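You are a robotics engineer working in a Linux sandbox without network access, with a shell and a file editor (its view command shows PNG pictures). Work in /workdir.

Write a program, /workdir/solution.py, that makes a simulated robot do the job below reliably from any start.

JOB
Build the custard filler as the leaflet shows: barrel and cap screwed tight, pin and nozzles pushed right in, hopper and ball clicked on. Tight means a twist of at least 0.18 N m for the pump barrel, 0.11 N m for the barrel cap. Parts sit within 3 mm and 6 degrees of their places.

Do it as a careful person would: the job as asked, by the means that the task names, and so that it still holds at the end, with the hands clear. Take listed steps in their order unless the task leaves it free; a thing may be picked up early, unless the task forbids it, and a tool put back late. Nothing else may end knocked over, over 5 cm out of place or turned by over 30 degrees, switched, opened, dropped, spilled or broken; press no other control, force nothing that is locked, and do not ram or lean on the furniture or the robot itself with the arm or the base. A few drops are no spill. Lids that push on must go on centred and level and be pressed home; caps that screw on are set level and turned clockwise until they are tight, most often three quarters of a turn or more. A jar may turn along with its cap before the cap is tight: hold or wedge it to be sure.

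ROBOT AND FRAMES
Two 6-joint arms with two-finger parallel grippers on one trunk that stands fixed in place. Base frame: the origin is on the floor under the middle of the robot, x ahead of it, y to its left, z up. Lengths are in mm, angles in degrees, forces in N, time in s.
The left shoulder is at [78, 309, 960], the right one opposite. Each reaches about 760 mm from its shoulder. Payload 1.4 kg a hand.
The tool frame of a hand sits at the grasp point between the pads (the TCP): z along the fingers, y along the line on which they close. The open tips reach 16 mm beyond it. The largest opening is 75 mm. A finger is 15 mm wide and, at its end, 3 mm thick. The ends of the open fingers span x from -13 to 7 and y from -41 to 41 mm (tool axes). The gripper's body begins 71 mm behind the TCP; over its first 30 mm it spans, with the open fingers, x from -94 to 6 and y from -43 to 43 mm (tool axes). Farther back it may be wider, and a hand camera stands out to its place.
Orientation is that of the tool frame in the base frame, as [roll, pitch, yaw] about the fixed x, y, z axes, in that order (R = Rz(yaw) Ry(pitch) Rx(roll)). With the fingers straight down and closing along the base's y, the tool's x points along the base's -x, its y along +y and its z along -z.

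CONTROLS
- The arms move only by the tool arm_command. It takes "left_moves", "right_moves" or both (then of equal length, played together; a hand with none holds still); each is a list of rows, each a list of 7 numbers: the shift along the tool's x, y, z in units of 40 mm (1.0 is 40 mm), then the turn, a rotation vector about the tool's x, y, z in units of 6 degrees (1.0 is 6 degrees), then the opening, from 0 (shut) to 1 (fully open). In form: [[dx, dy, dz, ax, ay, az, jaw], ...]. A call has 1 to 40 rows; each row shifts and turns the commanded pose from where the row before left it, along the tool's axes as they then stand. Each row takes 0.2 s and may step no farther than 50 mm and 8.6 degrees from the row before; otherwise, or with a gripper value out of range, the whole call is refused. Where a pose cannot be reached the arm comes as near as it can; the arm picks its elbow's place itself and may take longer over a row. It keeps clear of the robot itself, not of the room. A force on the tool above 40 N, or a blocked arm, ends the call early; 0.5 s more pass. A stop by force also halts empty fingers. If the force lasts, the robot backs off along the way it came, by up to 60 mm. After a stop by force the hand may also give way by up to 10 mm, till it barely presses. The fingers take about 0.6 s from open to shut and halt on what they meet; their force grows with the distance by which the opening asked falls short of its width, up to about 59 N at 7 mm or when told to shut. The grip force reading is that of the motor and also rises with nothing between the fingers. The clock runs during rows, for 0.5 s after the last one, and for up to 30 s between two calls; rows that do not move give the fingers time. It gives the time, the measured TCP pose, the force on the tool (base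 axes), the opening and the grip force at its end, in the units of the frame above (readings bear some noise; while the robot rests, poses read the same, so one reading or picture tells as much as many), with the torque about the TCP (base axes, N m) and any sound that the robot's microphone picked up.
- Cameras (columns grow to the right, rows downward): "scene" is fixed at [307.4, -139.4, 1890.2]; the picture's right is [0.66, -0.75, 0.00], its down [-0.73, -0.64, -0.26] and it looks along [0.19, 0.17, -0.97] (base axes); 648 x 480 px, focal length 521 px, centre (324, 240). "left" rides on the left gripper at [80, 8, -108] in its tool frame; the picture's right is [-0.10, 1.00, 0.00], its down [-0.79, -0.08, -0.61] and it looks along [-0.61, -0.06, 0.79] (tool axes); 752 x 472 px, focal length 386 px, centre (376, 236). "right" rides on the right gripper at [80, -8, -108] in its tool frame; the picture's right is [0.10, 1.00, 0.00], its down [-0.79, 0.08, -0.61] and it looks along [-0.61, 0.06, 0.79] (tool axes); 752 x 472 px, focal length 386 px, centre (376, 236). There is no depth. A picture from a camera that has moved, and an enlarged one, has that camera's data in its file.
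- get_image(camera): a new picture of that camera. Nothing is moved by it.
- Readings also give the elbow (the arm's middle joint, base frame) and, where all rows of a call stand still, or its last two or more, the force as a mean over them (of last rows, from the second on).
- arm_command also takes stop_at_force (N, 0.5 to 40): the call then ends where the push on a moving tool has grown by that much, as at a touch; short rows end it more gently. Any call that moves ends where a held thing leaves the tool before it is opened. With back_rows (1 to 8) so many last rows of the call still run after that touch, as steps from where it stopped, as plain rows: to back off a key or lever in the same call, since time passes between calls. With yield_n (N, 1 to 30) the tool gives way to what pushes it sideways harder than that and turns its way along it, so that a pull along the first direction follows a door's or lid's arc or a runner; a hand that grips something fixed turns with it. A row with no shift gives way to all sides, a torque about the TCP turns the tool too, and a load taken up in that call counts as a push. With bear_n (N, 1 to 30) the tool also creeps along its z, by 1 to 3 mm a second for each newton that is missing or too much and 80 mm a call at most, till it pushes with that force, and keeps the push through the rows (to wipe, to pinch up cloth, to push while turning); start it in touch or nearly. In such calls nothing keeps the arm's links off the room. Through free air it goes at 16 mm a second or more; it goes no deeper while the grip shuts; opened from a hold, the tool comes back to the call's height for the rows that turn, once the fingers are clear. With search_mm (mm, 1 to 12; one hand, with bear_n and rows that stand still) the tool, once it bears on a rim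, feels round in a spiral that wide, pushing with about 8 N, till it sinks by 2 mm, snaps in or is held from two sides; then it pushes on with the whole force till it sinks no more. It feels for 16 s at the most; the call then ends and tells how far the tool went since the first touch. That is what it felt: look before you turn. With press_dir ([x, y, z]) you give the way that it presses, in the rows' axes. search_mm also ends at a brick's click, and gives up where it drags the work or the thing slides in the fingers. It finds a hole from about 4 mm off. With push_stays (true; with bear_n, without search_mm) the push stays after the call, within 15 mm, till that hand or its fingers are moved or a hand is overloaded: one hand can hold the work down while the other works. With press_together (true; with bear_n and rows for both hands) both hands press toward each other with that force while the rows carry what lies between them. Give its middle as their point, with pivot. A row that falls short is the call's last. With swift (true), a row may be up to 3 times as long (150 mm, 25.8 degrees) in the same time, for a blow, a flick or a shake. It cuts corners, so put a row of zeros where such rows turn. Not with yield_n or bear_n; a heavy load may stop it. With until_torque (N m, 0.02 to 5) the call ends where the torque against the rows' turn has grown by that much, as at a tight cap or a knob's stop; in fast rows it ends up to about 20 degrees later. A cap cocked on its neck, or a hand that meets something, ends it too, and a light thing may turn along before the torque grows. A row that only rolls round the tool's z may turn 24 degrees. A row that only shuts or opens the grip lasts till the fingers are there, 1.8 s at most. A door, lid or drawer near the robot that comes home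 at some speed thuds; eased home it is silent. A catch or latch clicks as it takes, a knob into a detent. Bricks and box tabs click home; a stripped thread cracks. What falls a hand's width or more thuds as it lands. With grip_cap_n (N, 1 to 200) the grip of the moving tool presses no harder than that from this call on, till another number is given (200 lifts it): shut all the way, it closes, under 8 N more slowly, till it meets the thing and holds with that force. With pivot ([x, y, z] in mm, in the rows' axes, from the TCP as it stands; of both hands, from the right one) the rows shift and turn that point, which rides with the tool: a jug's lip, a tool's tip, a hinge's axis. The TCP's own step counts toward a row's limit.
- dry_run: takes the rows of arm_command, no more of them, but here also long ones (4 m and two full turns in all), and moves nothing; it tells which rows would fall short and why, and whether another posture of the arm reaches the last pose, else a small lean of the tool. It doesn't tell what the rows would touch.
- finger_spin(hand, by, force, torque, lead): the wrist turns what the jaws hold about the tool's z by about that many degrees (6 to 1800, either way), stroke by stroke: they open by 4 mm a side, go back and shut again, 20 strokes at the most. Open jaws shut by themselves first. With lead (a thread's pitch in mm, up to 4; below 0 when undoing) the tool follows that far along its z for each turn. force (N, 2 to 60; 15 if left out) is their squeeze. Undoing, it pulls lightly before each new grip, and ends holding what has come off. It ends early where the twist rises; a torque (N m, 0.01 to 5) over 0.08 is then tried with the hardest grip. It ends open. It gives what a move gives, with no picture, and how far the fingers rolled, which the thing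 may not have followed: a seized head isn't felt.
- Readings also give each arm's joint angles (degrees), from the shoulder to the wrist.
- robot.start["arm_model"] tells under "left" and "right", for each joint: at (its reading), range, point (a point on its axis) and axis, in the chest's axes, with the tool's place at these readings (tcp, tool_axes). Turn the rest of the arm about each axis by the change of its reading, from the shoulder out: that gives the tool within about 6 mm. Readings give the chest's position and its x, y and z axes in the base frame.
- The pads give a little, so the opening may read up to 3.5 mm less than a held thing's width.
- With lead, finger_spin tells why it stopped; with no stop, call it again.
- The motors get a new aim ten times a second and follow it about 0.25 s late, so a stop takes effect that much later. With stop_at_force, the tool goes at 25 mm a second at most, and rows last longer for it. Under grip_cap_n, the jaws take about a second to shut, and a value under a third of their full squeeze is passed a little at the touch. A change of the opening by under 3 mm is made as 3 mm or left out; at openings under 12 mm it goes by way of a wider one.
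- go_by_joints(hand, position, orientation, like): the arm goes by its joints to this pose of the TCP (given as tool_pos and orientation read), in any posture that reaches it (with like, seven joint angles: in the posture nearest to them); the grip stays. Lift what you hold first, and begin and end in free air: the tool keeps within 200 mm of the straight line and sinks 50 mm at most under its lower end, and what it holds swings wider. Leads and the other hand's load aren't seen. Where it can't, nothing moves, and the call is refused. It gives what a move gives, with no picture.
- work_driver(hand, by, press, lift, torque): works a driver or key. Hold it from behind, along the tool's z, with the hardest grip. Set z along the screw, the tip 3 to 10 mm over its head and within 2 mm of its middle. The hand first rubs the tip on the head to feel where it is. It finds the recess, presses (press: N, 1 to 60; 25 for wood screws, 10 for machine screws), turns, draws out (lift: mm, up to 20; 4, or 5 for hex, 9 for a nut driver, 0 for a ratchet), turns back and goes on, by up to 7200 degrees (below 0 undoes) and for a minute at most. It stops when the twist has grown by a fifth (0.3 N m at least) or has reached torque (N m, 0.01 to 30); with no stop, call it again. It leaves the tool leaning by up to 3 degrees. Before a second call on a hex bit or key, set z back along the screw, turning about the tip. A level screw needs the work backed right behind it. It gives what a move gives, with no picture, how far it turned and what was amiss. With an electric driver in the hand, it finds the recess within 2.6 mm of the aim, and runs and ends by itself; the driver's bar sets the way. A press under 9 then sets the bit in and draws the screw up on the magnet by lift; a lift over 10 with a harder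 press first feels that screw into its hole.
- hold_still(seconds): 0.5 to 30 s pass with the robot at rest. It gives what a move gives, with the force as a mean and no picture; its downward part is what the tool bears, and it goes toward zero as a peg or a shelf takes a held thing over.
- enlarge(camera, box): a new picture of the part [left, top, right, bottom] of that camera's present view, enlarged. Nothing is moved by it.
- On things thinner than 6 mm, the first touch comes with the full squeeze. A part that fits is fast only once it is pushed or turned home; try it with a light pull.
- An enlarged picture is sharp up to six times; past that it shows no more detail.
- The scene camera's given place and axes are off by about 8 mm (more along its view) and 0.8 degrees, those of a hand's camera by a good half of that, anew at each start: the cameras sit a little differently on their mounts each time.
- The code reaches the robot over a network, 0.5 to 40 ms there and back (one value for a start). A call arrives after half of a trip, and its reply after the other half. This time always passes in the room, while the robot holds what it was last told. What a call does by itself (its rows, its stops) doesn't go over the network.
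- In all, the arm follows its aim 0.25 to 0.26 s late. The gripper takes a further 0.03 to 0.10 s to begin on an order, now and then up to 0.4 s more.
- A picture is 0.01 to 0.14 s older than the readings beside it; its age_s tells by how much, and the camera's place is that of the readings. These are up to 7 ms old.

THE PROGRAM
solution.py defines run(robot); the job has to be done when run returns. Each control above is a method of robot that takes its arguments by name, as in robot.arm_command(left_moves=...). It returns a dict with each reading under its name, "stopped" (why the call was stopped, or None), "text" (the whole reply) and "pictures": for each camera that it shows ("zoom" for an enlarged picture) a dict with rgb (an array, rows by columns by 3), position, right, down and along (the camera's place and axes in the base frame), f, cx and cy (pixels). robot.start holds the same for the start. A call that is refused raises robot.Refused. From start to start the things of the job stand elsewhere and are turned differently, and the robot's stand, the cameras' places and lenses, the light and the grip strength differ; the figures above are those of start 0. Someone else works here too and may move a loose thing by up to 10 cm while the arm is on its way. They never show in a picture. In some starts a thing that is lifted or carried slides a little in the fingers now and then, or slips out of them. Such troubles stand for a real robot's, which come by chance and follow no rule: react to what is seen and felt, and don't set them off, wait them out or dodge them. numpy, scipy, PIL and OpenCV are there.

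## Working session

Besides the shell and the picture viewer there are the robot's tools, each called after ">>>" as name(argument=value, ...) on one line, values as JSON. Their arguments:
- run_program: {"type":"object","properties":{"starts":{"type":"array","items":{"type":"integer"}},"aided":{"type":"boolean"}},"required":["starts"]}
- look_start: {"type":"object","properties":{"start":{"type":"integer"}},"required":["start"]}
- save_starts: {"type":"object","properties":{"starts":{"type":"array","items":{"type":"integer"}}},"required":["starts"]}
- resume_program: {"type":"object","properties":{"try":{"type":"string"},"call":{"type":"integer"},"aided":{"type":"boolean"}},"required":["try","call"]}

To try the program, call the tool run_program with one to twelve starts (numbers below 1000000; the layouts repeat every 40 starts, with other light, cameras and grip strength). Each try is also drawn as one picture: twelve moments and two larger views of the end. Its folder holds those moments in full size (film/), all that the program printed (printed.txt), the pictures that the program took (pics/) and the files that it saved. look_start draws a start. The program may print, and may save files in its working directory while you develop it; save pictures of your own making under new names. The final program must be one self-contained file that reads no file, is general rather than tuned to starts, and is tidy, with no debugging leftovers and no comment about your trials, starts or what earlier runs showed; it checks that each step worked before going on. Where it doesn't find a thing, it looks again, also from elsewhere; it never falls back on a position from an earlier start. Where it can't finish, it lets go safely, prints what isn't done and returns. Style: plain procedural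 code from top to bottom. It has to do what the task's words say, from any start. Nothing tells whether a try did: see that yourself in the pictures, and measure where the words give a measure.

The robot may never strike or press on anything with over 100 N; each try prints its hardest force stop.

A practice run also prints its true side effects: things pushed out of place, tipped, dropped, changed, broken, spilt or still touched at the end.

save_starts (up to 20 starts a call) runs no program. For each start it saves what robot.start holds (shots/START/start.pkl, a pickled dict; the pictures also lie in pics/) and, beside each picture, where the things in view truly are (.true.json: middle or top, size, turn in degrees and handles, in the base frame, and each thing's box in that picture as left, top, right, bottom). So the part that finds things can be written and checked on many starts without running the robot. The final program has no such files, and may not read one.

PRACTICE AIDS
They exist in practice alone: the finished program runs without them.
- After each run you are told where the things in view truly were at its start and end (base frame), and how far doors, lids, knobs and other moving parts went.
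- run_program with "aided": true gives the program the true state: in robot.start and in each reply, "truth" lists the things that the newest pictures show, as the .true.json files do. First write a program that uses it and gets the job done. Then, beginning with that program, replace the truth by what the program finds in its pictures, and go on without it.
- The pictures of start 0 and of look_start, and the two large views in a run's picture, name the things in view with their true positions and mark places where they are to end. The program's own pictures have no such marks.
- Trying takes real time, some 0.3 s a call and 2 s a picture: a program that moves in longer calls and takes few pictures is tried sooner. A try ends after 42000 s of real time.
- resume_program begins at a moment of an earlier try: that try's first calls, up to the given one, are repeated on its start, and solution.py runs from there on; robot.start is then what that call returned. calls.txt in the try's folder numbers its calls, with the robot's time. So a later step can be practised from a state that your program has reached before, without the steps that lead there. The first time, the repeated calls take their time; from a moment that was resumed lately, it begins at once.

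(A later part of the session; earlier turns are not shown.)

```bash
cd /workdir/dev; sed -n 421,860p final.py
```

```text
    views = linearise(x, 5)
    total = sum(len(view[1]) for view in views)
    if total < 10:
        return guess, 0.0
    metric = sum(np.einsum('iak,ial->kl', view[3], view[3]) for view in views) / total
    size = np.sqrt(np.trace(metric))
    views = [(picture, *(array[keep] for array in arrays)) for picture, *arrays in views
             for keep in [rng.random(len(arrays[0])) < 300 / total]]

    def best(trials, blur, count):
        score = sum(edge_score(picture, pixels + (trials @ slopes.reshape(-1, 6).T).reshape(len(trials), -1, 2),
                               normals, blur) for picture, pixels, normals, slopes in views)
        return trials[np.argsort(0.0015 * (trials ** 2).sum(1) - score / min(total, 300))[:count]]

    trials = rng.normal(size=(int(np.clip(120 * size, 500, 4000)), 6)) * 1.3 * (spread > 0)
    for blur in [b for b in (6, 3, 3, 1.5, 1.5, 1.5) if b <= max(1.5, size / 2.5)]:
        trials = best(trials, blur, 25)
        scatter = np.linalg.cholesky(np.linalg.inv(metric * 6 / blur ** 2 + 3 * np.eye(6)))
        trials = np.vstack([trials, np.repeat(trials, 20, 0) + rng.normal(size=(500, 6)) @ scatter.T * (spread > 0)])
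    x, quality = best(trials, 1.5, 1)[0], 0.0
    for sigma in (2.5, 1.5, 1.0, 1.0):
        stiffness, pull, weights = np.eye(6), -x, []
        for picture, pixels, normals, slopes in linearise(x, 5):
            offset, weight = match(picture, pixels, normals, sigma)
            rows = np.einsum('ia,iak->ik', normals, slopes)
            stiffness = stiffness + 0.4 * rows.T @ (rows * weight[:, None])
            pull = pull + 0.4 * rows.T @ (weight * offset)
            weights.extend(weight)
        x, quality = x + np.linalg.solve(stiffness, pull), sum(weights) / (len(weights) + 5)
    return twist(untwist(moved(x) @ guess)), quality


def peaks(places, scores, apart, count):
    """The indices of the best places that lie some way apart."""
    found, scores = [], scores.copy()
    while len(found) < count and scores.max(initial=0) > 0:
        found.append(scores.argmax())
        scores[length(places - places[found[-1]]) < apart] = 0
    return found


def colours(picture, points):
    """The logarithms of red / green, blue / green and brightness where the picture shows the points."""
    if 'colours' not in picture:
        red, green, blue = np.log(cv2.GaussianBlur(picture['rgb'].astype('f4'), (0, 0), 1.2) + 12).transpose(2, 0, 1)
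        picture['colours'] = np.dstack([red - green, blue - green, green])
    at = np.rint(project(picture, points).clip(0, np.array(picture['rgb'].shape[1::-1]) - 1)).astype(int)
    return picture['colours'][at[..., 1], at[..., 0]]


# ---------------------------------------------------------------- the robot and the room

SIDE, OTHER = {'left': 1, 'right': -1}, {'left': 'right', 'right': 'left'}
LOWEST, HIGHEST = np.array([[-148, -88, 29, -88, 2, -118], [173, 118, 175, 88, 178, 118]])
FOREARM, CROOK = np.hypot(245, 60), np.degrees(np.arctan2(60, 245))
STIFFNESS = np.radians([80, 80, 80, 10, 10, 10])  # N m for each degree that a joint is short of its aim
FRICTION_LAG = np.array([0.27, 0.85, 0.55, 0.5, 0.4, 0.45])
STRAIN = 172  # an aim much farther than this from the tool counts as a blocked arm
BACKLASH = np.array([0.17, 0, 0, 0, 0.12, 0])
HOME = np.array([-20, -8, 100, 80, 90, 0.0])
STAND = [box(-90, 155, -436, 436, 793, 865), box(-90, 190, -420, 420, 825, 895),
         tube(30, 0, 895, 1900, shift([-20, 0, 0])), *[tube(55, 0, 895, 1050, shift([60, y, 0])) for y in (-300, 300)]]

KNUCKLE = [(7.9, 0, -13), (7.9, 6.4, -13), (-29.5, 0, -12), (-29.5, 3, -13)]
HEEL = [(8.7, 0, -56), (8.7, 24, -56), (-39, 0, -27), (-39, 24, -56)]
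FINGER = [KNUCKLE + [(7.2, 0, 15.5), (7.2, 2.2, 14.2), (-4.7, 0, 16.5), (-4, 2.2, 15.5)],
          KNUCKLE + HEEL + [(8.7, 18, -42.6)], HEEL + [(-94, 0, -43), (-94, 0, -56), (-94, 24, -56)]]
FINGERS = {side: [hull(np.array(piece) * [1, side, 1]) for piece in FINGER] for side in (1, -1)}
PALM = box(-95, 9, -62, 62, -101, -55)
FINGER_POINTS = np.unique(np.vstack([outline(FINGERS[1][:1], Z, 8)[0], outline(FINGERS[1][1:], Z, 22)[0],
                                     *FINGER]).round(), axis=0)
HAND_BALLS = np.array([(x, y, -83, 14) for x in range(-82, 0, 19) for y in (-31, -10, 10, 31)]
                      + [(-44, 0, -120, 44), (-44, 0, -166, 44)]
                      + [(85, 0, -114, 26), (55, 0, -128, 16), (25, 0, -138, 16)])
FINGER_EDGES = [[(7.22, 2.11, 14.13), (7.88, 6.34, -12.82), (8.67, 17.89, -42.58)],
                [(-4.7, -0.11, 16.44), (-16.85, -0.15, 2.89), (-28.4, 0.45, -11.04), (-38.96, 0.57, -26.72)],
                [(7.22, 2.11, 14.13), (6.76, 0, 15.3), (-4.7, -0.11, 16.44)]]

# What the program knows. world: the poses of the body and the board, of the loose parts, and (in the body's frame)
# of the fitted ones. arms: each arm's aim, readings and calibration, and what it holds.
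controls = None
world = {}
arms = {}


def links(hand, joints):
    """The frames that the six joints carry, and last the tool's; the joints' axes are in joint_axes."""
    joints = np.asarray(joints, float) - [0, 0, 90, 0, 90, 0]
    origins = [(60, 300 * SIDE[hand], 960), (20, 0, 0), (0, 0, 264), (245, 0, 60), (74, 0, 0), (0, 0, 0)]
    frames = [np.eye(4)]
    for k, (origin, axis) in enumerate(zip(origins, joint_axes(hand))):
        frames.append(frames[-1] @ shift(origin) @ turn(axis, joints[..., k]))
    return frames[1:] + [frames[-1] @ shift([166.3, 0, -44]) @ turn(Y, 90)]


def joint_axes(hand):
    return [-SIDE[hand] * Z, Y, Y, Y, SIDE[hand] * Z, -SIDE[hand] * X]


def joints_for(hand, tool):
    """The joint angles for a pose of the tool. Out of reach, the elbow comes out a little past its limit."""
    side = SIDE[hand]
    x, y, z, position = np.moveaxis(tool[..., :3, :], -1, 0)
    wrist = position - 166.3 * z - 44 * x - [60, 300 * side, 960]
    heading = np.arctan2(wrist[..., 1], wrist[..., 0])
    ahead = np.stack([np.cos(heading), np.sin(heading), 0 * heading], -1)
    pitch = np.arctan2((z * ahead).sum(-1), z[..., 2]) % (2 * np.pi)
    yaw = np.arcsin(np.cross(ahead, z)[..., 2].clip(-1, 1))
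    out, up = length(wrist[..., :2]) - 20 - 74 * np.sin(pitch), wrist[..., 2] - 74 * np.cos(pitch)
    elbow = np.arccos(((out ** 2 + up ** 2 - 264 ** 2 - FOREARM ** 2) / (2 * 264 * FOREARM)).clip(-1, 0.977))
    shoulder = np.arctan2(out, up) - np.arctan2(FOREARM * np.sin(elbow), 264 + FOREARM * np.cos(elbow))
    top = np.sin(pitch)[..., None] * Z - np.cos(pitch)[..., None] * ahead
    roll = np.arctan2((top * y).sum(-1), -(top * x).sum(-1))
    angles = [-side * heading, shoulder, elbow, pitch - shoulder - elbow, side * yaw, -side * roll]
    return np.degrees(np.stack(angles, -1)) + [0, 0, CROOK, -CROOK, 90, 0]


def room_in_joints(joints):
    """How far the joints are from their limits."""
    return np.minimum(joints - LOWEST, HIGHEST - joints).min(-1)


def tool_of(hand):
    return links(hand, arms[hand]['joints'] + arms[hand]['offsets'])[-1]


def hand_shape(gap):
    return [PALM] + [solid for side in (1, -1) for solid in placed(FINGERS[side], shift([0, side * gap / 2, 0]))]


def arm_balls(frames):
    """The middles and radii of balls that cover the forearm, the wrist and the hand without its fingers."""
    balls = [(2, (245 * k / 6, 0, 60 * k / 6, 42)) for k in range(7)] + [(3, (35, 0, 50, 40)), (3, (74, 0, 62, 40))]
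    balls += [(6, ball) for ball in HAND_BALLS]
    middles = np.stack([frames[k][..., :3, :] @ [*ball[:3], 1] for k, ball in balls], -2)
    return middles, np.array([ball[3] for _, ball in balls])


def arm_shape(hand, joints, gap, margin=0):
    """The shape of a forearm and its hand."""
    frames = links(hand, joints)
    balls = [placed([sphere(radius + margin, radius + margin)], shift(middle - (radius + margin) * Z))[0]
             for middle, radius in zip(*arm_balls(frames))]
    return balls + placed(hand_shape(gap), frames[6])


def things(without=()):
    """The shape of the body and of all parts that stand about or are fitted."""
    poses = {**world['loose'], **{name: world['body'] @ seat for name, seat in world['fitted'].items()}}
    shape = [] if 'body' in without else placed(BODY, world['body'])
    return shape + [solid for name, at in poses.items() if name not in without
                    for solid in placed(kind(name)['shape'], at)]


def clearance(hand, joints, gap, shape, load=np.zeros((0, 3)), touch=False):
    """For each posture: how far the arm, and a load (points in the tool's frame), keep from a shape and the room.

    Fingertips that are to touch something only count when they go into it.
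    """
    frames = links(hand, joints)
    fingers = FINGER_POINTS + [0, gap / 2, 0]
    local, (middles, radii) = np.vstack([fingers, fingers * [1, -1, 1], load]), arm_balls(frames)
    points = np.hstack([middles, local @ frames[6][:, :3, :3].transpose(0, 2, 1) + frames[6][:, None, :3, 3]])
    other_arm = arms[OTHER[hand]]['stays'] or [box(-100, 300, *np.sort(-SIDE[hand] * np.array([220, 460])), 915, 1350)]
    on_board = carried(inverse(world['board']), points)
    leaflet = np.maximum(180 + 0.3 * on_board[..., 2] - on_board[..., 1], on_board[..., 2] - 300)
    gaps = np.minimum.reduce([distance(shape + world['unseen'] + STAND, points, 80), on_board[..., 2], leaflet,
                              distance(other_arm, points, 100) - 20])
    tips = np.r_[0 * radii, local[:, 2] >= 0] * touch
    return (gaps + tips * (18 + 3 * gaps) - np.r_[radii, np.zeros(len(local))]).min(1)


# ---------------------------------------------------------------- moving
# The joints are springs with friction. Each move therefore aims a little past its goal, by the lag that the joint
# last showed in that direction, and a push is made by aiming as far past the contact as the force takes.

def note(reply):
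    """Takes in the readings of a reply."""
    world['snaps'] += 'snap' in str(reply.get('heard'))
    for hand, arm in arms.items():
        rotation = Rotation.from_euler('xyz', reply[hand + '_orientation'], degrees=True).as_matrix()
        angles = np.delete(reply[hand + '_joint angles'], 2)
        # The pose reading is finer than the angle readings, except where the elbow is almost straight.
        errors = untwist(inverse(links(hand, angles + np.eye(7, 6))[-1]) @ pose(rotation, reply[hand + '_tool_pos']))
        errors *= [0.4, 0.4, 0.4, 1, 1, 1]
        slopes = errors[6] - errors[:6]
        arm['read'] = angles + np.linalg.solve(slopes @ slopes.T + np.eye(6), slopes @ errors[6])
        arm['joints'] = np.clip(arm.get('joints', arm['read']), arm['read'] - BACKLASH, arm['read'] + BACKLASH)
        arm['gap'] = reply[hand + '_finger_gap']
        arm['force'] = np.array(reply.get(hand + '_mean force') or reply[hand + '_force'])
        arm['torque'] = np.array(reply[hand + '_ft_torque'])
    return reply


def set_aim(hand, joints):
    """Goes to a posture close by with the absolute command, after which the arm's aim is known exactly."""
    tool = links(hand, joints)[-1]
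    angles = Rotation.from_matrix(tool[:3, :3]).as_euler('xyz', degrees=True)
    note(controls.go_by_joints(hand=hand, position=tool[:3, 3].tolist(), orientation=angles.tolist()))
    arms[hand].update(aim=np.array(joints), aim_known=True, rested=False)


def on_aim(hand):
    """In free air: whether the arm follows its aim as it should."""
    return arms[hand]['aim_known'] and np.abs(arms[hand]['aim'] - arms[hand]['read']).max() < 2.5


def play(hand, aims, **options):
    """Runs through the aims (joint angles), a row for each. Gives the last reply."""
    arm, path = arms[hand], [arms[hand]['aim']]
    arm['rested'] = False
    for aim in np.clip(aims, LOWEST - 5 * np.eye(6)[2], HIGHEST):
        step = untwist(inverse(links(hand, path[-1])[-1]) @ links(hand, aim)[-1])
        path.extend(np.linspace(path[-1], aim, int(max(length(step[:3]) / 44, length(step[3:]) / 7.8)) + 2)[1:])
    tools = links(hand, path)[-1]
    rows = np.c_[untwist(inverse(tools[:-1]) @ tools[1:]) / [40, 40, 40, 6, 6, 6], [arm['jaw'] / 75] * (len(path) - 1)]
    for first in range(0, len(rows), 40):
        reply = note(controls.arm_command(**{hand + '_moves': rows[first:first + 40].tolist()}, **options))
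        if reply['stopped']:
            for either in arms.values():  # a stop drops the aims of both arms
                either.update(aim=either['read'], aim_known=False)
            return reply
        arm['aim_known'] &= 'out of reach' not in reply['text']
    arm['aim'] = path[-1]
    return reply


def resting(hand):
    """The aim that leaves each joint where it is, in the middle of what its friction holds."""
    return arms[hand]['read'] + (arms[hand]['lag'][0] - arms[hand]['lag'][1]) / 2


def come_to_rest(hand):
    """Gives the arm time to stop swinging."""
    for _ in range(6):
        before = tool_of(hand)
        note(controls.hold_still(seconds=0.5))
        if length((tool_of(hand) - before)[:3, 3]) < 1:
            break
    arms[hand]['rested'] = True


def relax(hand):
    """Takes any push off."""
    arm = arms[hand]
    play(hand, np.linspace(arm['aim'], resting(hand), 8 if np.abs(arm['aim'] - arm['read']).max() > 5 else 2)[1:])


def open_jaw(hand, opening):
    if arms[hand]['held']:
        relax(hand)
    arms[hand].update(jaw=min(opening, 75), held=None)
    play(hand, [arms[hand]['aim']])


def shut_jaw(hand, force):
    play(hand, [resting(hand)])
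    arms[hand]['jaw'] = 0
    play(hand, [arms[hand]['aim']], grip_cap_n=force)


def follow(hand, path, learn=False):
    """Moves along true postures, leading each joint by its lag. In free air it can learn the lags on the way.

    Most of a change in the lag comes from the arm's weight, which helps a joint one way and hinders it the other.
    """
    arm = arms[hand]
    path = np.vstack([arm['joints'], path - arm['offsets']])
    steps, moving = np.diff(path, axis=0), np.abs(path - path[0]).max(0) > 0.12
    ways = np.where(np.abs(steps) > 0.01, np.sign(steps), np.sign(path[-1] - path[0]))
    aims = path[1:] + ways * (np.where(ways > 0, *arm['lag']) + BACKLASH)
    reply = play(hand, np.where(moving, [*aims, aims[-1]], resting(hand)))
    if learn and on_aim(hand):
        way = ways[-1] * moving * (np.maximum(np.abs(path[-1] - path[0]), ways[-1] * (arm['joints'] - path[0])) > 0.6)
        change = np.clip((arm['aim'] - arm['read']) * way, -1.5, 2.5) - np.where(way > 0, *arm['lag'])
        arm['lag'] += (0.125 * np.abs(way) + 0.525 * np.array([way, -way])) * change
    return reply


def glide(hand, goal, speed=60, learn=False):
    """Moves the tool in a straight line."""
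    start = tool_of(hand)
    step = untwist(inverse(start) @ goal)
    count = int(max(length(step[:3]), 4 * length(step[3:])) / (0.2 * speed)) + 1
    follow(hand, joints_for(hand, np.array([start @ twist(step * k / count) for k in range(1, count + 1)])), learn)


def settle(hand, goal, way=-Z):
    """Comes to rest at a pose after a short run-up in every joint, ready to go on along way."""
    arm = arms[hand]
    if not on_aim(hand):
        set_aim(hand, arm['read'])
    joints = joints_for(hand, goal)
    run_up = joints - joints_for(hand, shift(-12 * way) @ goal)
    run_up = np.where(run_up < -0.02, -1, 1) * np.maximum(np.abs(run_up), [0.45, 0.8, 0.8, 0.8, 0.8, 0.8])
    for _ in range(3):
        follow(hand, np.linspace(arm['joints'] + arm['offsets'], joints - run_up, 3)[1:], learn=True)
        if ((joints - arm['joints'] - arm['offsets']) / run_up)[1:4].min() > 0.4:
            break
    glide(hand, goal, 35, learn=True)


def descend(hand, goal):
    """Comes down to a pose. On the last bit the joints already bear on their friction, and follow one to one."""
    arm = arms[hand]
    glide(hand, shift(5 * Z) @ goal, 40)
    play(hand, [arm['aim'] + joints_for(hand, goal) - arm['joints'] - arm['offsets']] * 2)


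def levers(hand, point):
    """How far a point of the hand moves for a degree of each joint, and about which axes it turns."""
    frames = links(hand, arms[hand]['joints'] + arms[hand]['offsets'])
    axes = np.array([frame[:3, :3] @ axis for frame, axis in zip(frames, joint_axes(hand))])
    return np.radians(np.cross(axes, point - np.array(frames[:6])[:, :3, 3])), axes


def trim(hand, point, target):
    """Sets the wrist so that the shoulder alone will bring a point of the tool down onto a target.

    Joints at rest stay stuck, which makes this finer than a move of the whole arm.
    """
    arm, extra = arms[hand], np.zeros(6)
    for count in range(7):
        here = carried(tool_of(hand), point)
        moves, needed = levers(hand, here)[0], np.zeros(6)
        needed[[1, 3, 4]] = np.linalg.solve(moves[[1, 3, 4]].T, target - here)
        misses = length(moves[:, :2]) * np.abs(needed) * [0, 0, 0, 1, 1, 0]
        if misses.max() < 0.5 + 0.1 * count:
            return
        if count == 0:
            ways = np.where(needed < 0, -1, 1)
            lags = np.where(ways > 0, *arm['lag']) + BACKLASH
        extra += 0.5 * needed * (count > 0) * (misses > 0.45)
        goal = arm['joints'] + needed + extra
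        aims = [goal - ways * (lags + 0.8)] * 2 + [goal + ways * lags] * 2
        play(hand, np.where(misses > 0.45, aims, resting(hand)))


def push(hand, tool, point, forces, **options):
    """Aims at a pose of the tool, and past it by what it takes to push at a point with each force in turn."""
    arm, joints = arms[hand], joints_for(hand, tool)
    ways = np.clip(20 * (joints_for(hand, shift(forces[0] / length(forces[0])) @ tool) - joints), -1, 1)
    bends = np.asarray(forces) @ np.degrees(levers(hand, point)[0]).T / 1000 / STIFFNESS
    return play(hand, joints - arm['offsets'] + ways * np.where(ways > 0, *arm['lag']) + bends, **options)


def raised(hand, force, more):
    """A push's present force, raised by more as far as that can be done before the arm counts as blocked."""
    aim, tool = links(hand, [arms[hand]['aim'], arms[hand]['read']])[-1][:, :3, 3]
    return min(force + more, force * STRAIN / length(aim - tool), 36) if arms[hand]['aim_known'] else force - 1


def backward(tool):
    """The level direction from the fingers toward the camera's side."""
    direction = (tool[:3, 0] - tool[:3, 2]) * [1, 1, 0]
    return direction / length(direction)


def load_of(hand):
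    arm = arms[hand]
    return carried(arm['grip'], kind(arm['held'])['skin']) if arm['held'] else np.zeros((0, 3))


def route(hand, goal):
    """Postures that lead to a goal posture clear of everything, going up and over where need be.

    A load is kept over the board as far as that can be done.
    """
    arm, shape, load = arms[hand], things(), load_of(hand)
    nodes = [arm['joints'] + arm['offsets'], goal]
    ends = links(hand, nodes)[-1]
    end_room = clearance(hand, nodes, arm['gap'], shape, load)
    cruise = world['board'][2, 3] + 125 + length(load).max(initial=20).clip(None, 70)  # over the tallest loose part
    for tool, posture in zip(ends, list(nodes)):
        inward = ([60, 300 * SIDE[hand], 0] - tool[:3, 3]) * [1, 1, 0]
        for up in (0, 40, 90, 150, 220):
            for aside in (0 * Z, 0.12 * inward, 0.3 * inward, -0.3 * inward, 60 * backward(tool),
                          (45 + up / 2) * SIDE[hand] * Y)[up == 0:]:
                nodes.append(np.clip(joints_for(hand, shift(up * Z + aside) @ tool), LOWEST + 3, HIGHEST - 3))
        nodes.append(np.r_[posture[0], HOME[1:]])
    tools, gaps = links(hand, nodes)[-1], {}
    overboard = np.maximum(0, -110 - carried(inverse(world['board']), tools[:, :3, 3])[:, 1]) * bool(arm['held'])

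    def span(a, b):
        return length(tools[a, :3, 3] - tools[b, :3, 3]) + 2 * np.abs(nodes[a] - nodes[b]).max()

    def free(a, b, margin, widening, climb):
        """Whether the way climbs enough from both ends, and is clear by a margin that widens away from them."""
        joints = np.linspace(nodes[a], nodes[b], int(span(a, b) / 18) + 2)
        points = links(hand, joints)[-1][:, :3, 3]
        offsets = points[:, None] - ends[:, :3, 3]
        if any(points[:, 2] < np.minimum(cruise, (ends[:, 2, 3] - 15 + climb * length(offsets[..., :2])).min(1))):
            return False
        if (a, b) not in gaps:
            gaps[a, b] = clearance(hand, joints, arm['gap'], shape, load)
        return all(gaps[a, b] >= np.minimum(26, (np.minimum(end_room - 2, margin) + widening * length(offsets)).min(1)))

    for demands in ((26, 0.15, 0.6), (26, 0.06, 0.6), (26, 0.06, 0.25), (26, 0, 0.25), (0, 0.06, 0.25)):
        queue, reached = [(0, 0, [0])], set()
        while queue:
            _, so_far, way = heapq.heappop(queue)
            if way[-1] in reached or (way[1:] and not free(*sorted(way[-2:]), *demands)):
                continue
            if way[-1] == 1:
                return [nodes[k] for k in way]
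            reached.add(way[-1])
            for k in set(range(len(nodes))) - reached:
                cost = so_far + span(way[-1], k) + 30 + 8 * overboard[k] * (k != 1)
                heapq.heappush(queue, (cost + 1.5 * span(k, 1), cost, way + [k]))
    raise Trouble('there is no free way for the %s arm' % hand)


def travel(hand, goal):
    """Goes to a pose of the tool, or home, by a free way. The other arm goes home first, unless it has to stay."""
    arm, other = arms[hand], arms[OTHER[hand]]
    if not other['home'] and not other['stays']:
        travel(OTHER[hand], HOME)
    if not on_aim(hand):
        set_aim(hand, arm['read'])
    posture = goal if goal is HOME else joints_for(hand, goal)
    if room_in_joints(posture) < -2:
        raise Trouble('the %s arm cannot reach where it has to go' % hand)
    stops, path = route(hand, posture), []
    for a, b in zip(stops, stops[1:]):
        step = untwist(inverse(links(hand, a)[-1]) @ links(hand, b)[-1])
        count = int(max(length(step[:3]) / 30, length(step[3:]) / 5.5, np.abs(b - a).max() / 7)) + 2
        share = np.arange(1, count + 1) / count
        path.extend(a + np.outer(share - np.sin(2 * np.pi * share) / 10, b - a))
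    arm['home'] = False
    reply = follow(hand, np.array(path))
    if reply['stopped']:
        raise Trouble('the %s arm %s' % (hand, reply['stopped']))
    arm['home'] = goal is HOME


# ---------------------------------------------------------------- looking

BODY_MIDDLE = np.array([0, -20, 60.0])
BODY_INSIDE = filling(BODY, -99, 0, 100)
BOARD = box(-455, 475, -185, 140, -100, 0)
```

```bash
cd /workdir/dev; sed -n 861,1290p final.py
```

```text
def camera_pose(picture):
    return pose(np.array([picture['right'], picture['down'], picture['along']]).T, picture['position'])


def snap(camera, points=None):
    """A picture from a camera, or an enlarged one that takes in the given points."""
    if camera in arms and not arms[camera].get('rested'):
        come_to_rest(camera)
    if points is None:
        picture = controls.get_image(camera=camera)['pictures'][camera]
    else:
        whole = {**world['cameras'][camera], 'pose': eye_of(camera)}
        size = np.array([whole['cx'], whole['cy']])
        pixels = project(whole, points)
        half = size * np.clip((np.ptp(pixels, axis=0) / 2 / size).max(), 0.3, 0.95)
        middle = np.clip((pixels.min(0) + pixels.max(0)) / 2, half, 2 * size - half)
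        window = [int(round(edge)) for edge in (*(middle - half), *(middle + half))]
        picture = controls.enlarge(camera=camera, box=window)['pictures']['zoom']
    picture = dict(picture, pose=eye_of(camera), hand=[])
    if camera in arms:
        picture['hand'] = placed(hand_shape(arms[camera]['gap']), tool_of(camera))
    return picture


def eye_of(camera):
    return tool_of(camera) @ arms[camera]['mount'] if camera in arms else camera_pose(world['cameras'][camera])


def corners(middle, radius):
    return middle + radius * np.vstack([np.eye(3), -np.eye(3)])


def viewpoint(hand, target, away, tilt, swing=0, roll=0):
    """A free pose from which the hand's camera sees a point past the fingers, at about that distance and tilt."""
    heading = heading_of(target[:2] - [60, 300 * SIDE[hand]]) + swing
    for more, less in sorted(itertools.product((0, 40, 80, -40, 130, -80, 190, 260, -120), (0, 15, 30, 45)),
                             key=lambda change: max(change[0], -2 * change[0]) + 7 * change[1]):
        facing = pointing(heading, tilt - less) @ turn(Z, roll)
        eye = shift(target) @ facing @ shift((away + more) * np.array([0.45, 0, -0.89]))
        tool = eye @ shift(-arms[hand]['mount'][:3, 3])
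        joints = joints_for(hand, tool)
        if (room_in_joints(joints) > 8 and clearance(hand, [joints], 75, things())[0] > 35
                and not hidden(STAND, target[None], eye[:3, 3], -20)[0]):
            return tool
    return None


def find_body():
    """Seeks the body all over the scene camera's picture, by its edges."""
    picture = snap('scene')
    places = np.array([[x, y, 750.0] for x in range(150, 800, 9) for y in range(-650, 650, 9)])
    places = places[in_view(picture, places, [])]
    tiles, candidates = np.unique(places[:, :2] // 330, axis=0, return_inverse=True)[1], []
    for tile in (places[tiles == k] for k in range(tiles.max() + 1)):
        for yaw in range(0, 360, 8):
            at = shift(tile.mean(0)) @ turn(Z, yaw)
            points, _, normals = visible_edges(picture, placed(BODY[:6], at), [], 9)
            if len(points) > 40:
                pixels = project(picture, tile[:, None] + (points - at[:3, 3]))
                scores = edge_score(picture, pixels, normals, 2) / len(points)
                candidates.append((scores.max(), shift(tile[scores.argmax()]) @ turn(Z, yaw)))
    fits = [fit([picture], BODY, at, at, [6, 6, 12, 0.5, 0.5, 3])
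            for _, at in sorted(candidates, key=lambda candidate: -candidate[0])[:10]]
    at = max(fits, key=lambda result: result[1])[0]
    close = snap('scene', corners(carried(at, BODY_MIDDLE), 170))
    at, quality = fit([close], BODY, at, at, [4, 4, 12, 0.6, 0.6, 1.5])
    return shift(at[:3, 3]) @ turn(Z, heading_of(at[:, 0])), quality


def calibrate_camera(hand, pictures):
    """Finds where the camera sits on the hand, from the open fingers in its pictures."""
    arm = arms[hand]
    lines = [(np.array(edge[k:k + 2]) + [0, arm['gap'] / 2, 0]) * [1, side, 1]
             for side in (1, -1) for edge in FINGER_EDGES for k in range(len(edge) - 1)]
    shape = [dict(frame=np.eye(4), lines=lines, middle=np.zeros(3), radius=0, opaque=False)]
    pictures = [dict(picture, pose=arm['mount'], hand=[]) for picture in pictures]
    error, quality = fit(pictures, shape, np.eye(4), arm['mount'], [4, 4, 4, 0.4, 0.4, 0.4])
    if quality > 0.35:
        arm['mount'] = inverse(error) @ arm['mount']


def calibrate_joints(views, first_guess):
    """Finds the offsets of the joint readings and the body's pose that explain the hand cameras' views of it."""
    def misfit(numbers):
        body, errors = first_guess @ shift(numbers[12:15]) @ turn(Z, numbers[15]), []
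        for hand, joints, seen in views:
            eye = links(hand, joints + numbers[:12].reshape(2, 6)[list(SIDE).index(hand)])[-1] @ arms[hand]['mount']
            error = untwist(inverse(body @ shift(BODY_MIDDLE)) @ eye @ seen @ shift(BODY_MIDDLE))
            errors.extend(error * [1, 1, 1, 5, 5, 5])
        return np.r_[errors, numbers / ([1.5] * 12 + [15, 15, 15, 1.5])]

    numbers = least_squares(misfit, np.zeros(16), loss='soft_l1', f_scale=2).x
    arms['left']['offsets'], arms['right']['offsets'] = numbers[:6], numbers[6:12]
    world['body'] = world['board'] = first_guess @ shift(numbers[12:15]) @ turn(Z, numbers[15])


def nearer_hand(point):
    return min(SIDE, key=lambda hand: length(point[:2] - [60, 300 * SIDE[hand]]))


def mind_unseen():
    """Keeps the arms as high over the board as the tallest part whose place is not known."""
    known = {**world['loose'], **world['fitted']}
    height = max(np.ptp(kind(name)['edges'][:, 2]) for name in SEATS if name not in known)
    world['unseen'] = placed([box(-500, 520, -200, 150, 0, height + 5)], world['board'])


def look_at(target, *view):
    """A list with an enlarged picture of a point from the nearer hand, or an empty one if that has no such view."""
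    hand = nearer_hand(target)
    tool = viewpoint(hand, target, *view)
    if tool is None or arms[hand]['held']:
        return []
    if arms[hand]['jaw'] < 75:
        open_jaw(hand, 75)
    travel(hand, tool)
    return [dict(snap(hand, corners(target, 75)), wood=wood_colour(snap(hand)))]


def calibrate(hand, views, first_guess):
    """Looks at the body and the board from several sides, to correct the hand's camera and joint readings."""
    pictures, known = [], 0
    for x, *view in ((0, 400, 15), (0, 270, 45, 0, -20), (0, 290, 35, 30), (0, 290, 35, -30, 15), (0, 380, 45),
                     (0, 450, 55, 0, 20), (0, 450, 40, -20), (-220, 380, 10), (-370, 340, 20, 15), (-340, 340, 20, -20),
                     (220, 380, 10), (370, 340, 20, -15), (340, 340, 20, 20)):
        target = carried(world['body'], BODY_MIDDLE if x == 0 else [x, 10, 20])
        tool = viewpoint(hand, target, *view) if (known < 4 if x == 0 else nearer_hand(target) == hand) else None
        if tool is None:
            continue
        travel(hand, tool)
        settle(hand, tool)
        pictures.append(dict(snap(hand), joints=arms[hand]['joints']))
        if in_view(pictures[-1], carried(world['body'], BODY_INSIDE), []).mean() < 0.4:
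            continue
        seen, middle = world['body'], world['body'] @ shift(BODY_MIDDLE)
        for spread in ([6, 6, 6, 1, 1, 1] if known else [16, 16, 16, 2.5, 2.5, 2.5], [3, 3, 3, 0.7, 0.7, 0.7]):
            seen, quality = fit(pictures[-1:], BODY, seen, middle, spread)
        if quality > 0.45:
            known += 1
            views.append((hand, arms[hand]['joints'], inverse(pictures[-1]['pose']) @ seen))
            calibrate_joints(views, first_guess)
    if not views:
        raise Trouble('the %s camera does not find the body' % hand)
    calibrate_camera(hand, pictures)
    calibrate_joints(views, first_guess)
    return pictures


def wood_colour(picture):
    wood = carried(world['board'], np.mgrid[-440:450:12, -170:120:12, 0:1].reshape(3, -1).T)
    wood = wood[in_view(picture, wood, things() + STAND)]
    return np.median(colours(picture, wood), 0) if len(wood) >= 10 else None


def likeness(picture, part):
    """A copy of the picture whose colours tell how much each pixel has the colour of a part."""
    colours(picture, Z)
    off = (picture['colours'] - picture['wood'] - part['colour']) / (0.3 * np.abs(part['colour']) + [0.07, 0.05, 0.45])
    return dict(picture, colours=np.exp(-0.5 * (off ** 2).sum(2)))


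def contrast(like, part, at, places=np.zeros(3)):
    """How much more a part's colour shows inside its outline than around it, with its pose shifted to each place."""
    return sum(sign * colours(like, places[..., None, :] + carried(at, part[key])).mean(-1)
               for sign, key in ((1, 'inside'), (-1, 'around')))


def peg_shows(pictures, at):
    """How well the handle's peg and hole are found. Only they tell which way round it lies."""
    bar, *rest = kind('handle')['shape']
    return fit(pictures, rest, at, at, [0.7] * 3 + [0] * 3, placed([bar], at))[1]


def confirm(views, name, at, slope):
    """Fits a loose part in the views that show it best. Gives its pose, and how well its edges and colour agree."""
    part, others, worths = kind(name), things([name]) + STAND, []
    shares = [in_view(picture, carried(at, part['skin']), others).mean() for picture, _ in views]
    order = np.argsort([length(picture['pose'][:3, 3] - at[:3, 3]) for picture, _ in views])
    for picture, like in [views[k] for k in order if shares[k] > max(0.4, max(shares) - 0.15 - slope)][:3]:
        wide = 4 + 0.15 * length(part['skin'] - part['middle']).max() * (not worths)
        spin = 0 if part['axis'] is Z and at[2, 2] > 0.9 else wide / 2 + slope
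        spread = [wide, wide, 1.5 + slope / 4, slope, slope, spin]
        frame, sides, results = shift(carried(at, part['middle'])) @ turn(Z, heading_of(at[:, 0])), [0], []
        if name == 'handle':  # its long edges are all alike, so it is tried from side to side
            sides = (0, -7, 7, -14, 14)[:3 if worths else 5]
            spread = [wide, 2, 1.5 + slope / 4, slope, slope / 3, 1 + slope / 2]
        for side in sides:
            found, worth = fit([picture], part['shape'], shift(side * frame[:3, 1]) @ at, frame, spread, others)
            worth += 0.4 * (peg_shows([picture], found) - 0.3) if name == 'handle' else 0
            results.append((worth + 0.5 * contrast(like, part, found), found))
        worth, found = max(results, key=lambda result: result[0])
        at, worths = found if worth > max(worths, default=0) else at, sorted(worths + [worth])[-2:]
    apart = distance(others, carried(at, part['skin'])).min() > -1 - slope / 2
    return at, apart * (sum(worths) + 0.1) / (len(worths) + 0.25)


def views_of(pictures, name):
    return [(picture, likeness(picture, kind(name))) for picture in pictures if picture['wood'] is not None]


def search(pictures, name, fallen):
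    """Seeks a part in pictures. Gives a pose, and how well it fits.

    A part that stands on the board as it was laid out is sought by its colour. One that may have fallen is sought in
    every lie, on the table and on the body too, and by its edges as well.
    """
    part, others, views = kind(name), things([name]) + STAND, views_of(pictures, name)
    step = 90 if not fallen else 6 if name == 'handle' else 15
    facings = np.array([world['board'] @ turn(Z, yaw) @ lie for lie in part['lies'][:None if fallen else 1]
                        for yaw in range(0, 360, 360 if part['axis'] is Z and lie[2, 2] > 0.9 else step)])
    middles = facings[:, :3] @ [*part['middle'], 1]
    facings = shift(-middles * [1, 1, 0] - world['board'][2, 3] * Z) @ facings
    places = np.mgrid[-560:580:4, -290:200:4, 0:1].reshape(3, -1).T
    inland = -distance([BOARD], places - 50 * Z)
    places = carried(world['board'], places - np.outer(12 * (inland < 0), Z))[(inland > 15) | fallen]
    for level, rise in ((6, 11.6), (30, 50)):  # on the body's plate and block
        places[distance(placed(BODY[:2], world['body']), places + level * Z) < 0, 2] += rise * fallen
    up = (middles[:, 2].min() - world['board'][2, 3]) * Z
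    places = places[distance(others, places + up) > (2 if fallen else 8)]
    scores, counts = np.zeros((len(facings), len(places))), np.full(len(places), 0.3)
    for picture, like in views:
        seen = in_view(picture, places + up, others)
        counts += seen
        if not fallen:
            seen &= colours(dict(like, colours=cv2.dilate(like['colours'], np.ones((25, 25)))), places + up) > 0.4
        for facing, row in zip(facings, scores if seen.any() else ()):
            row[seen] += contrast(like, part, facing, places[seen])
            if fallen:
                centre = np.median(places[seen], 0)
                shape = placed(part['shape'], shift(centre) @ facing)
                points, _, normals = visible_edges(dict(picture, hand=[]), shape, [], 12)
                pixels = project(picture, places[seen, None] + (points - centre))
                row[seen] += 1.5 * edge_score(picture, pixels, normals, 6) / (len(points) + 5)
    results = []
    for k in peaks(places, scores.max(0) / counts, 20, 3 if fallen else 6):
        near = np.flatnonzero(length(places - places[k]) < 13)
        for way in peaks(facings[:, :3, :3].reshape(-1, 9), scores[:, near].max(1), 0.6, 4 if fallen else 2):
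            at = shift(places[near[(scores[way] / counts)[near].argmax()]]) @ facings[way]
            results.append(confirm(views, name, at, 8 * fallen))
    return max(results, key=lambda result: max(result[1], 0.5), default=(None, 0))  # of poor fits, the likeliest place


def find_again(name, near):
    """Seeks a part in close pictures of spot after spot, the nearest first. Two views have to agree on it."""
    world['loose'].pop(name, None)
    mind_unseen()
    spots = carried(world['board'], np.mgrid[-495:530:113, -230:131:90, 10:11].reshape(3, -1).T)
    spots = np.vstack([[*near[:2], spots[0, 2]], spots])
    ways, best = ((250, 15, 0), (250, 35, 25), (250, 35, -25)), (None, 0.5)
    for count, (spot, k) in enumerate(sorted(itertools.product(spots, range(3)),
                                             key=lambda look: length(look[0] - spots[0]) + 140 * look[1])[:70]):
        pictures = look_at(spot, *ways[k])
        at, worth = search(pictures, name, True)
        if worth > best[1]:
            middle = carried(at, kind(name)['middle'])
            other_ways = ways[k - 1], ways[k - 2], (300, 22, 12), (300, 22, -12)
            more = next(filter(None, (look_at(middle, *way) for way in other_ways)), [])
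            results = [confirm(views_of(pictures + more, name), name, guess, 8)
                       for guess in (at, search(more, name, True)[0])
                       if guess is not None and length(carried(guess, kind(name)['middle']) - middle) < 25]
            best = max([best] + [(at, worth * (1 if more else 0.85)) for at, worth in results],
                       key=lambda result: result[1])
        if best[1] > max(0.59 if kind(name)['opaque'] else 0.51, 0.66 - 0.015 * count):
            break
    world['unseen'] = []
    if best[0] is None:
        raise Trouble('the %s is not to be found' % name)
    world['loose'][name] = best[0]


def get_ready():
    """Finds the body, calibrates both arms on it, and finds the parts."""
    world.update(cameras=controls.start['pictures'], loose={}, fitted={}, unseen=[], cradles=[], snaps=0, clicked=set())
    for hand in SIDE:
        arms[hand] = dict(offsets=np.zeros(6), lag=np.array([FRICTION_LAG] * 2), jaw=75, held=None, home=True, stays=[])
    note(controls.start)
    for hand, arm in arms.items():
        arm['mount'] = inverse(tool_of(hand)) @ camera_pose(world['cameras'][hand])
    for swing in (0, -50, 45):
        for hand in SIDE:
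            set_aim(hand, HOME + [swing, 0, 0, 0, 0, 0])
        at, quality = find_body()
        if quality > 0.42:
            break
    else:
        raise Trouble('the filler body is not to be seen')
    for hand in SIDE if swing else ():
        set_aim(hand, HOME)
    world.update(body=at, board=at, body_in_scene=at, body_lost=False)
    mind_unseen()
    views = []
    pictures = {hand: calibrate(hand, views, at) for hand in SIDE}
    for hand, arm in arms.items():
        for picture in pictures[hand]:
            tool = links(hand, picture['joints'] + arm['offsets'])[-1]
            picture.update(pose=tool @ arm['mount'], hand=placed(hand_shape(75), tool))
            picture['wood'] = wood_colour(picture)
    doubtful = {}
    for name in sorted(SEATS, key=lambda name: list(KIT).index(name.split()[0])):  # the plainest first
        found, worth = search(pictures['left'] + pictures['right'], name, False)
        (world['loose'] if worth > 0.63 else doubtful)[name] = world['board'] if found is None else found
    for name, guess in doubtful.items():
        find_again(name, carried(guess, kind(name)['middle']))
    world['cradles'] = things(['body'] + [name for name in SEATS if not kind(name)['rest']])
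    world['unseen'] = []


# ---------------------------------------------------------------- choosing grasps

FINGERTIP, FINGER_CORNER = np.array([1, 0, 15.0]), np.array([7, 0, 15.5])
PLATE_SPOTS = [(x, y, 12) for y in (-115, -60) for x in (-105, -70, -40, -15)]

# The leaflet's order, and each part's seat in the body's frame.
SEATS = {'ring 1': (INLET, 0, 61.5), 'ring 2': (PUMP, 0, 61.5), 'cone 1': (INLET, 0, 70), 'cone 2': (PUMP, 0, 70),
         'barrel': (PUMP, 0, 69.5), 'spring': (PUMP, 0, 82), 'piston': (PUMP, 0, 112), 'cap': (PUMP, 0, 135),
         'collar': (PUMP, 0, 153), 'handle': (0, 0, 194), 'pin': (0, -15.7, 194), 'ball': (118.2, 0, 202),
         'tray': (60, -92, 12), 'nozzle 1': (35, -56, 43.6), 'nozzle 2': (85, -56, 43.6),
         'hopper': (INLET, 0, 69.5), 'lid': (INLET, 0, 171)}

# pinches: where the lowest corner of the fingers may take the part. headings: which way they may point in its frame.
# steepest: how far they may tilt. width: across the pinch. squeeze: the grip's force.
# entry: how far from its seat the part comes to the mouth. lean: how it leans there. step: how far aside it tries
# if it sticks there. bite: how far past the mouth it counts as inside. play: how far off its line it may then seem.
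# drop: how far from its seat it is let go. mate: the part that it goes into or onto.
# fit: whether it is loose, pushed in or pressed till it snaps. tight: the twist that it is screwed to.
HANDLING = {
    'ring': dict(pinches=[(x, 0, 6.5) for x in (-21, 21)], width=6, squeeze=12, entry=20.5, lean=8, bite=1.8, drop=15),
    'cone': dict(pinches=[(0, 0, 14)], width=12, squeeze=20, entry=12, drop=1),
    'barrel': dict(pinches=[(0, 0, 50)], width=44, squeeze=20, entry=12.5, drop=6, tight=0.18),
    'spring': dict(pinches=[(0, 0, 17)], width=32, squeeze=10, entry=63, bite=8, play=8, step=2.8, drop=49,
                   mate='barrel'),
    'piston': dict(pinches=[(0, 0, 52)], width=12, squeeze=25, entry=33, play=5, step=2, drop=2, mate='barrel'),
    'cap': dict(pinches=[(0, 0, 3)], width=55.5, squeeze=25, entry=36, play=13, drop=6, mate='piston', tight=0.11),
    'collar': dict(pinches=[(0, 0, 3)], width=26, squeeze=25, entry=32, play=13, drop=3, mate='piston'),
    'handle': dict(pinches=[(118.3, 0, 9.5)], headings=(70, 90, 110, 250, 270, 290), width=8, squeeze=60, entry=20,
                   lean=10, play=12, drop=0),
    'pin': dict(pinches=[(0, 2.2, -4.5)], steepest=34, width=17.5, squeeze=60, entry=42, bite=1.6, drop=14, fit='push'),
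    'ball': dict(pinches=[(0, 0, 4)], width=32, squeeze=60, entry=16, bite=2.5, play=6, drop=0.5, mate='handle',
                 fit='snap'),
    'tray': dict(pinches=[(x, 0, 7) for x in (-48.7, 48.7)], headings=(90, 270), width=2.4, squeeze=30, entry=5,
                 lean=7, play=5, drop=1),
    'nozzle': dict(pinches=[(0, -10.5, -7)], width=19.8, squeeze=60, entry=23, lean=8, bite=0.2, play=2.6, drop=0,
                   fit='push'),
    'hopper': dict(pinches=[(x, 0, 86) for x in (-50.7, 50.7)], steepest=66, width=3.4, squeeze=40, entry=12.5,
                   drop=1.5),
    # The hopper only clicks on under a push along its middle, which it gets through the lid's knob.
    'lid': dict(pinches=[(0, 0, 15)], width=23, squeeze=30, entry=8, play=5, drop=1, mate='hopper', fit='snap'),
}

# The handle has play in its fork, the ball moves it, and the tray has play in its frame: how well they are centred.
TOLERANCES = dict(handle=(1.6, 3, 2), ball=(9, 1.2, 2.5), tray=(1.4, 1.4, 2))

# How far aside, back and askew these parts may seem while they rest in their seats with nothing on top of them yet.
LEEWAYS = dict(handle=(3.3, 2.5, 4), tray=(4, 2.8, 2.2), spring=(7, 7, 12), piston=(5, 5, 9))

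# For parts that lie awkwardly: where the middle of the pads may take them, and how far they may lean when set upright.
RESCUES = dict(hopper=([(x, 0, 99) for x in (-50.7, 50.7)], 10), handle=([(118.3, 0, 16)], 30),
               collar=([(0, 0, 7)], 45), cone=([(0, 0, 18)], 30), pin=([(0, -7, 0)], 0), nozzle=([(0, -8, 0)], 0),
               piston=([(0, 0, 50)], 30), spring=([(0, 0, 18)], 33), barrel=([(0, 0, 52)], 20))


def grasp_at(pinch, heading, tilt, upright):
    """The tool's pose for a pinch. The more the fingers are tilted, the deeper they take an upright part."""
    tool = pointing(heading, tilt) @ shift(-FINGERTIP - upright * np.clip((tilt - 10) / 5, 0, 6) * X)
    return shift(pinch - Z * carried(tool, FINGER[0])[:, 2].min()) @ tool


for key, part in KIT.items():
    part.update(headings=(90,), steepest=54, lean=0, bite=4, play=3.5, step=1.2, mate=None, fit='loose', tight=0)
    part.update(HANDLING[key], way=Y if part['axis'] is Y else -Z)
    tilts = range(-22 if part['axis'] is Y else -2, part['steepest'] + 1, 4)
    ways = list(itertools.product(part['pinches'], part['headings'], tilts))
    part['grasps'] = np.array([grasp_at(*way, part['axis'] is not Y) for way in ways])
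    part['slant'] = np.array([abs(tilt - 20) / 150 for _, _, tilt in ways])
    # Steep fingers lie along the hopper's round rim as a chord. They only serve to fetch it from far off.
    part['steep'] = np.array([max(0, tilt - 34) * (key == 'hopper') for _, _, tilt in ways])
    part['grasps'] = shift(np.outer(part['steep'], [0, 0.6, 0.25])) @ part['grasps']
    if part['axis'] is Y:
        part['turns'] = turn(Y, np.arange(-60, 61, 5))
    else:
        part['turns'] = turn(Z, np.arange(0, 360, 6 if part['axis'] is Z else 180 if key == 'tray' else 360))
    if key in ('spring', 'collar', 'barrel'):  # both ends are alike
        flip = shift((part['edges'][:, 2].min() + part['edges'][:, 2].max()) * Z) @ turn(X, 180)
        part['turns'] = np.vstack([part['turns'], part['turns'] @ flip])
    if key in RESCUES:
        pads, most = RESCUES[key]
        tilts = range(-40, 41, 10) if key == 'hopper' else range(-130, 131, 10)
        ways = list(itertools.product(pads, (90,) if part['axis'] is Z else (90, 270), tilts))
        part['rescues'] = np.array([shift(pad) @ pointing(*way) @ shift([-1, 0, -11]) for pad, *way in ways])
        leans = turn(part['rescues'][:, :3, 1] * np.array([[np.clip(tilt - np.clip(tilt, -10, 30), -most, most)]
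                                                           for _, _, tilt in ways]))
        part['leans'] = np.array([inverse(part['foot']) @ grounded(part, lean) for lean in leans])


def ease(hand, tools, gap, shape):
    """How well the arm can pass through each row of tool poses: above 0 if it can, and about 1 if with ease."""
    joints = joints_for(hand, tools)
    room = np.minimum((room_in_joints(joints) - 2) / 18, (joints[..., 2] - 22) / 45).min(-1)  # a bent elbow is steadier
    free, possible = np.full(room.shape, -1.0), (room > 0) & (tools[..., 0, 2, 2] < -0.25)
    if possible.any():
        gaps = clearance(hand, joints[possible].reshape(-1, 6), gap, shape, touch=True)
        free[possible] = (gaps.reshape(possible.sum(), -1).min(1) - 2) / 12
    return np.minimum(room, free).clip(None, 1) + 0.03 * (room + free).clip(None, 5) * (np.minimum(room, free) > 0)


def pushing_hand():
    """The hand on the pump's side. It pushes the pin and the nozzles in, and leaves the free plate to the other."""
    return max(SIDE, key=lambda hand: SIDE[hand] * world['body'][1, 0])


def touches(spots):
    """The poses, in the body's frame, in which the free hand's shut fingers bear on some spots, and their eases."""
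    tools = np.array([shift(spot) @ pointing(*way) @ shift(-FINGER_CORNER)
                      for spot, *way in itertools.product(spots, range(-60, 241, 10), (0, 15, 30, 38, 45))])
    helper = OTHER[pushing_hand()]
    eases, overhead = (ease(helper, shift(np.outer(heights, Z)) @ world['body'] @ tools[:, None], 0, things())
                       for heights in ([0, 30], [70, 110]))
    return tools, np.where(eases > 0, eases * (0.8 + 0.2 * overhead.clip(-1, 1)), -9)


def helper_aside():
    """The shape of the free hand's arm when it holds the plate's corner, with a margin, and the ease of that hold."""
    helper, (holds, eases) = OTHER[pushing_hand()], touches(PLATE_SPOTS[:1])
    best = np.argmax(2 * eases.clip(None, 0.7) + holds[:, 0, 2])
    return arm_shape(helper, joints_for(helper, world['body'] @ holds[best]), 0, 20), eases[best]


def sight_of_body(hand, tools):
```

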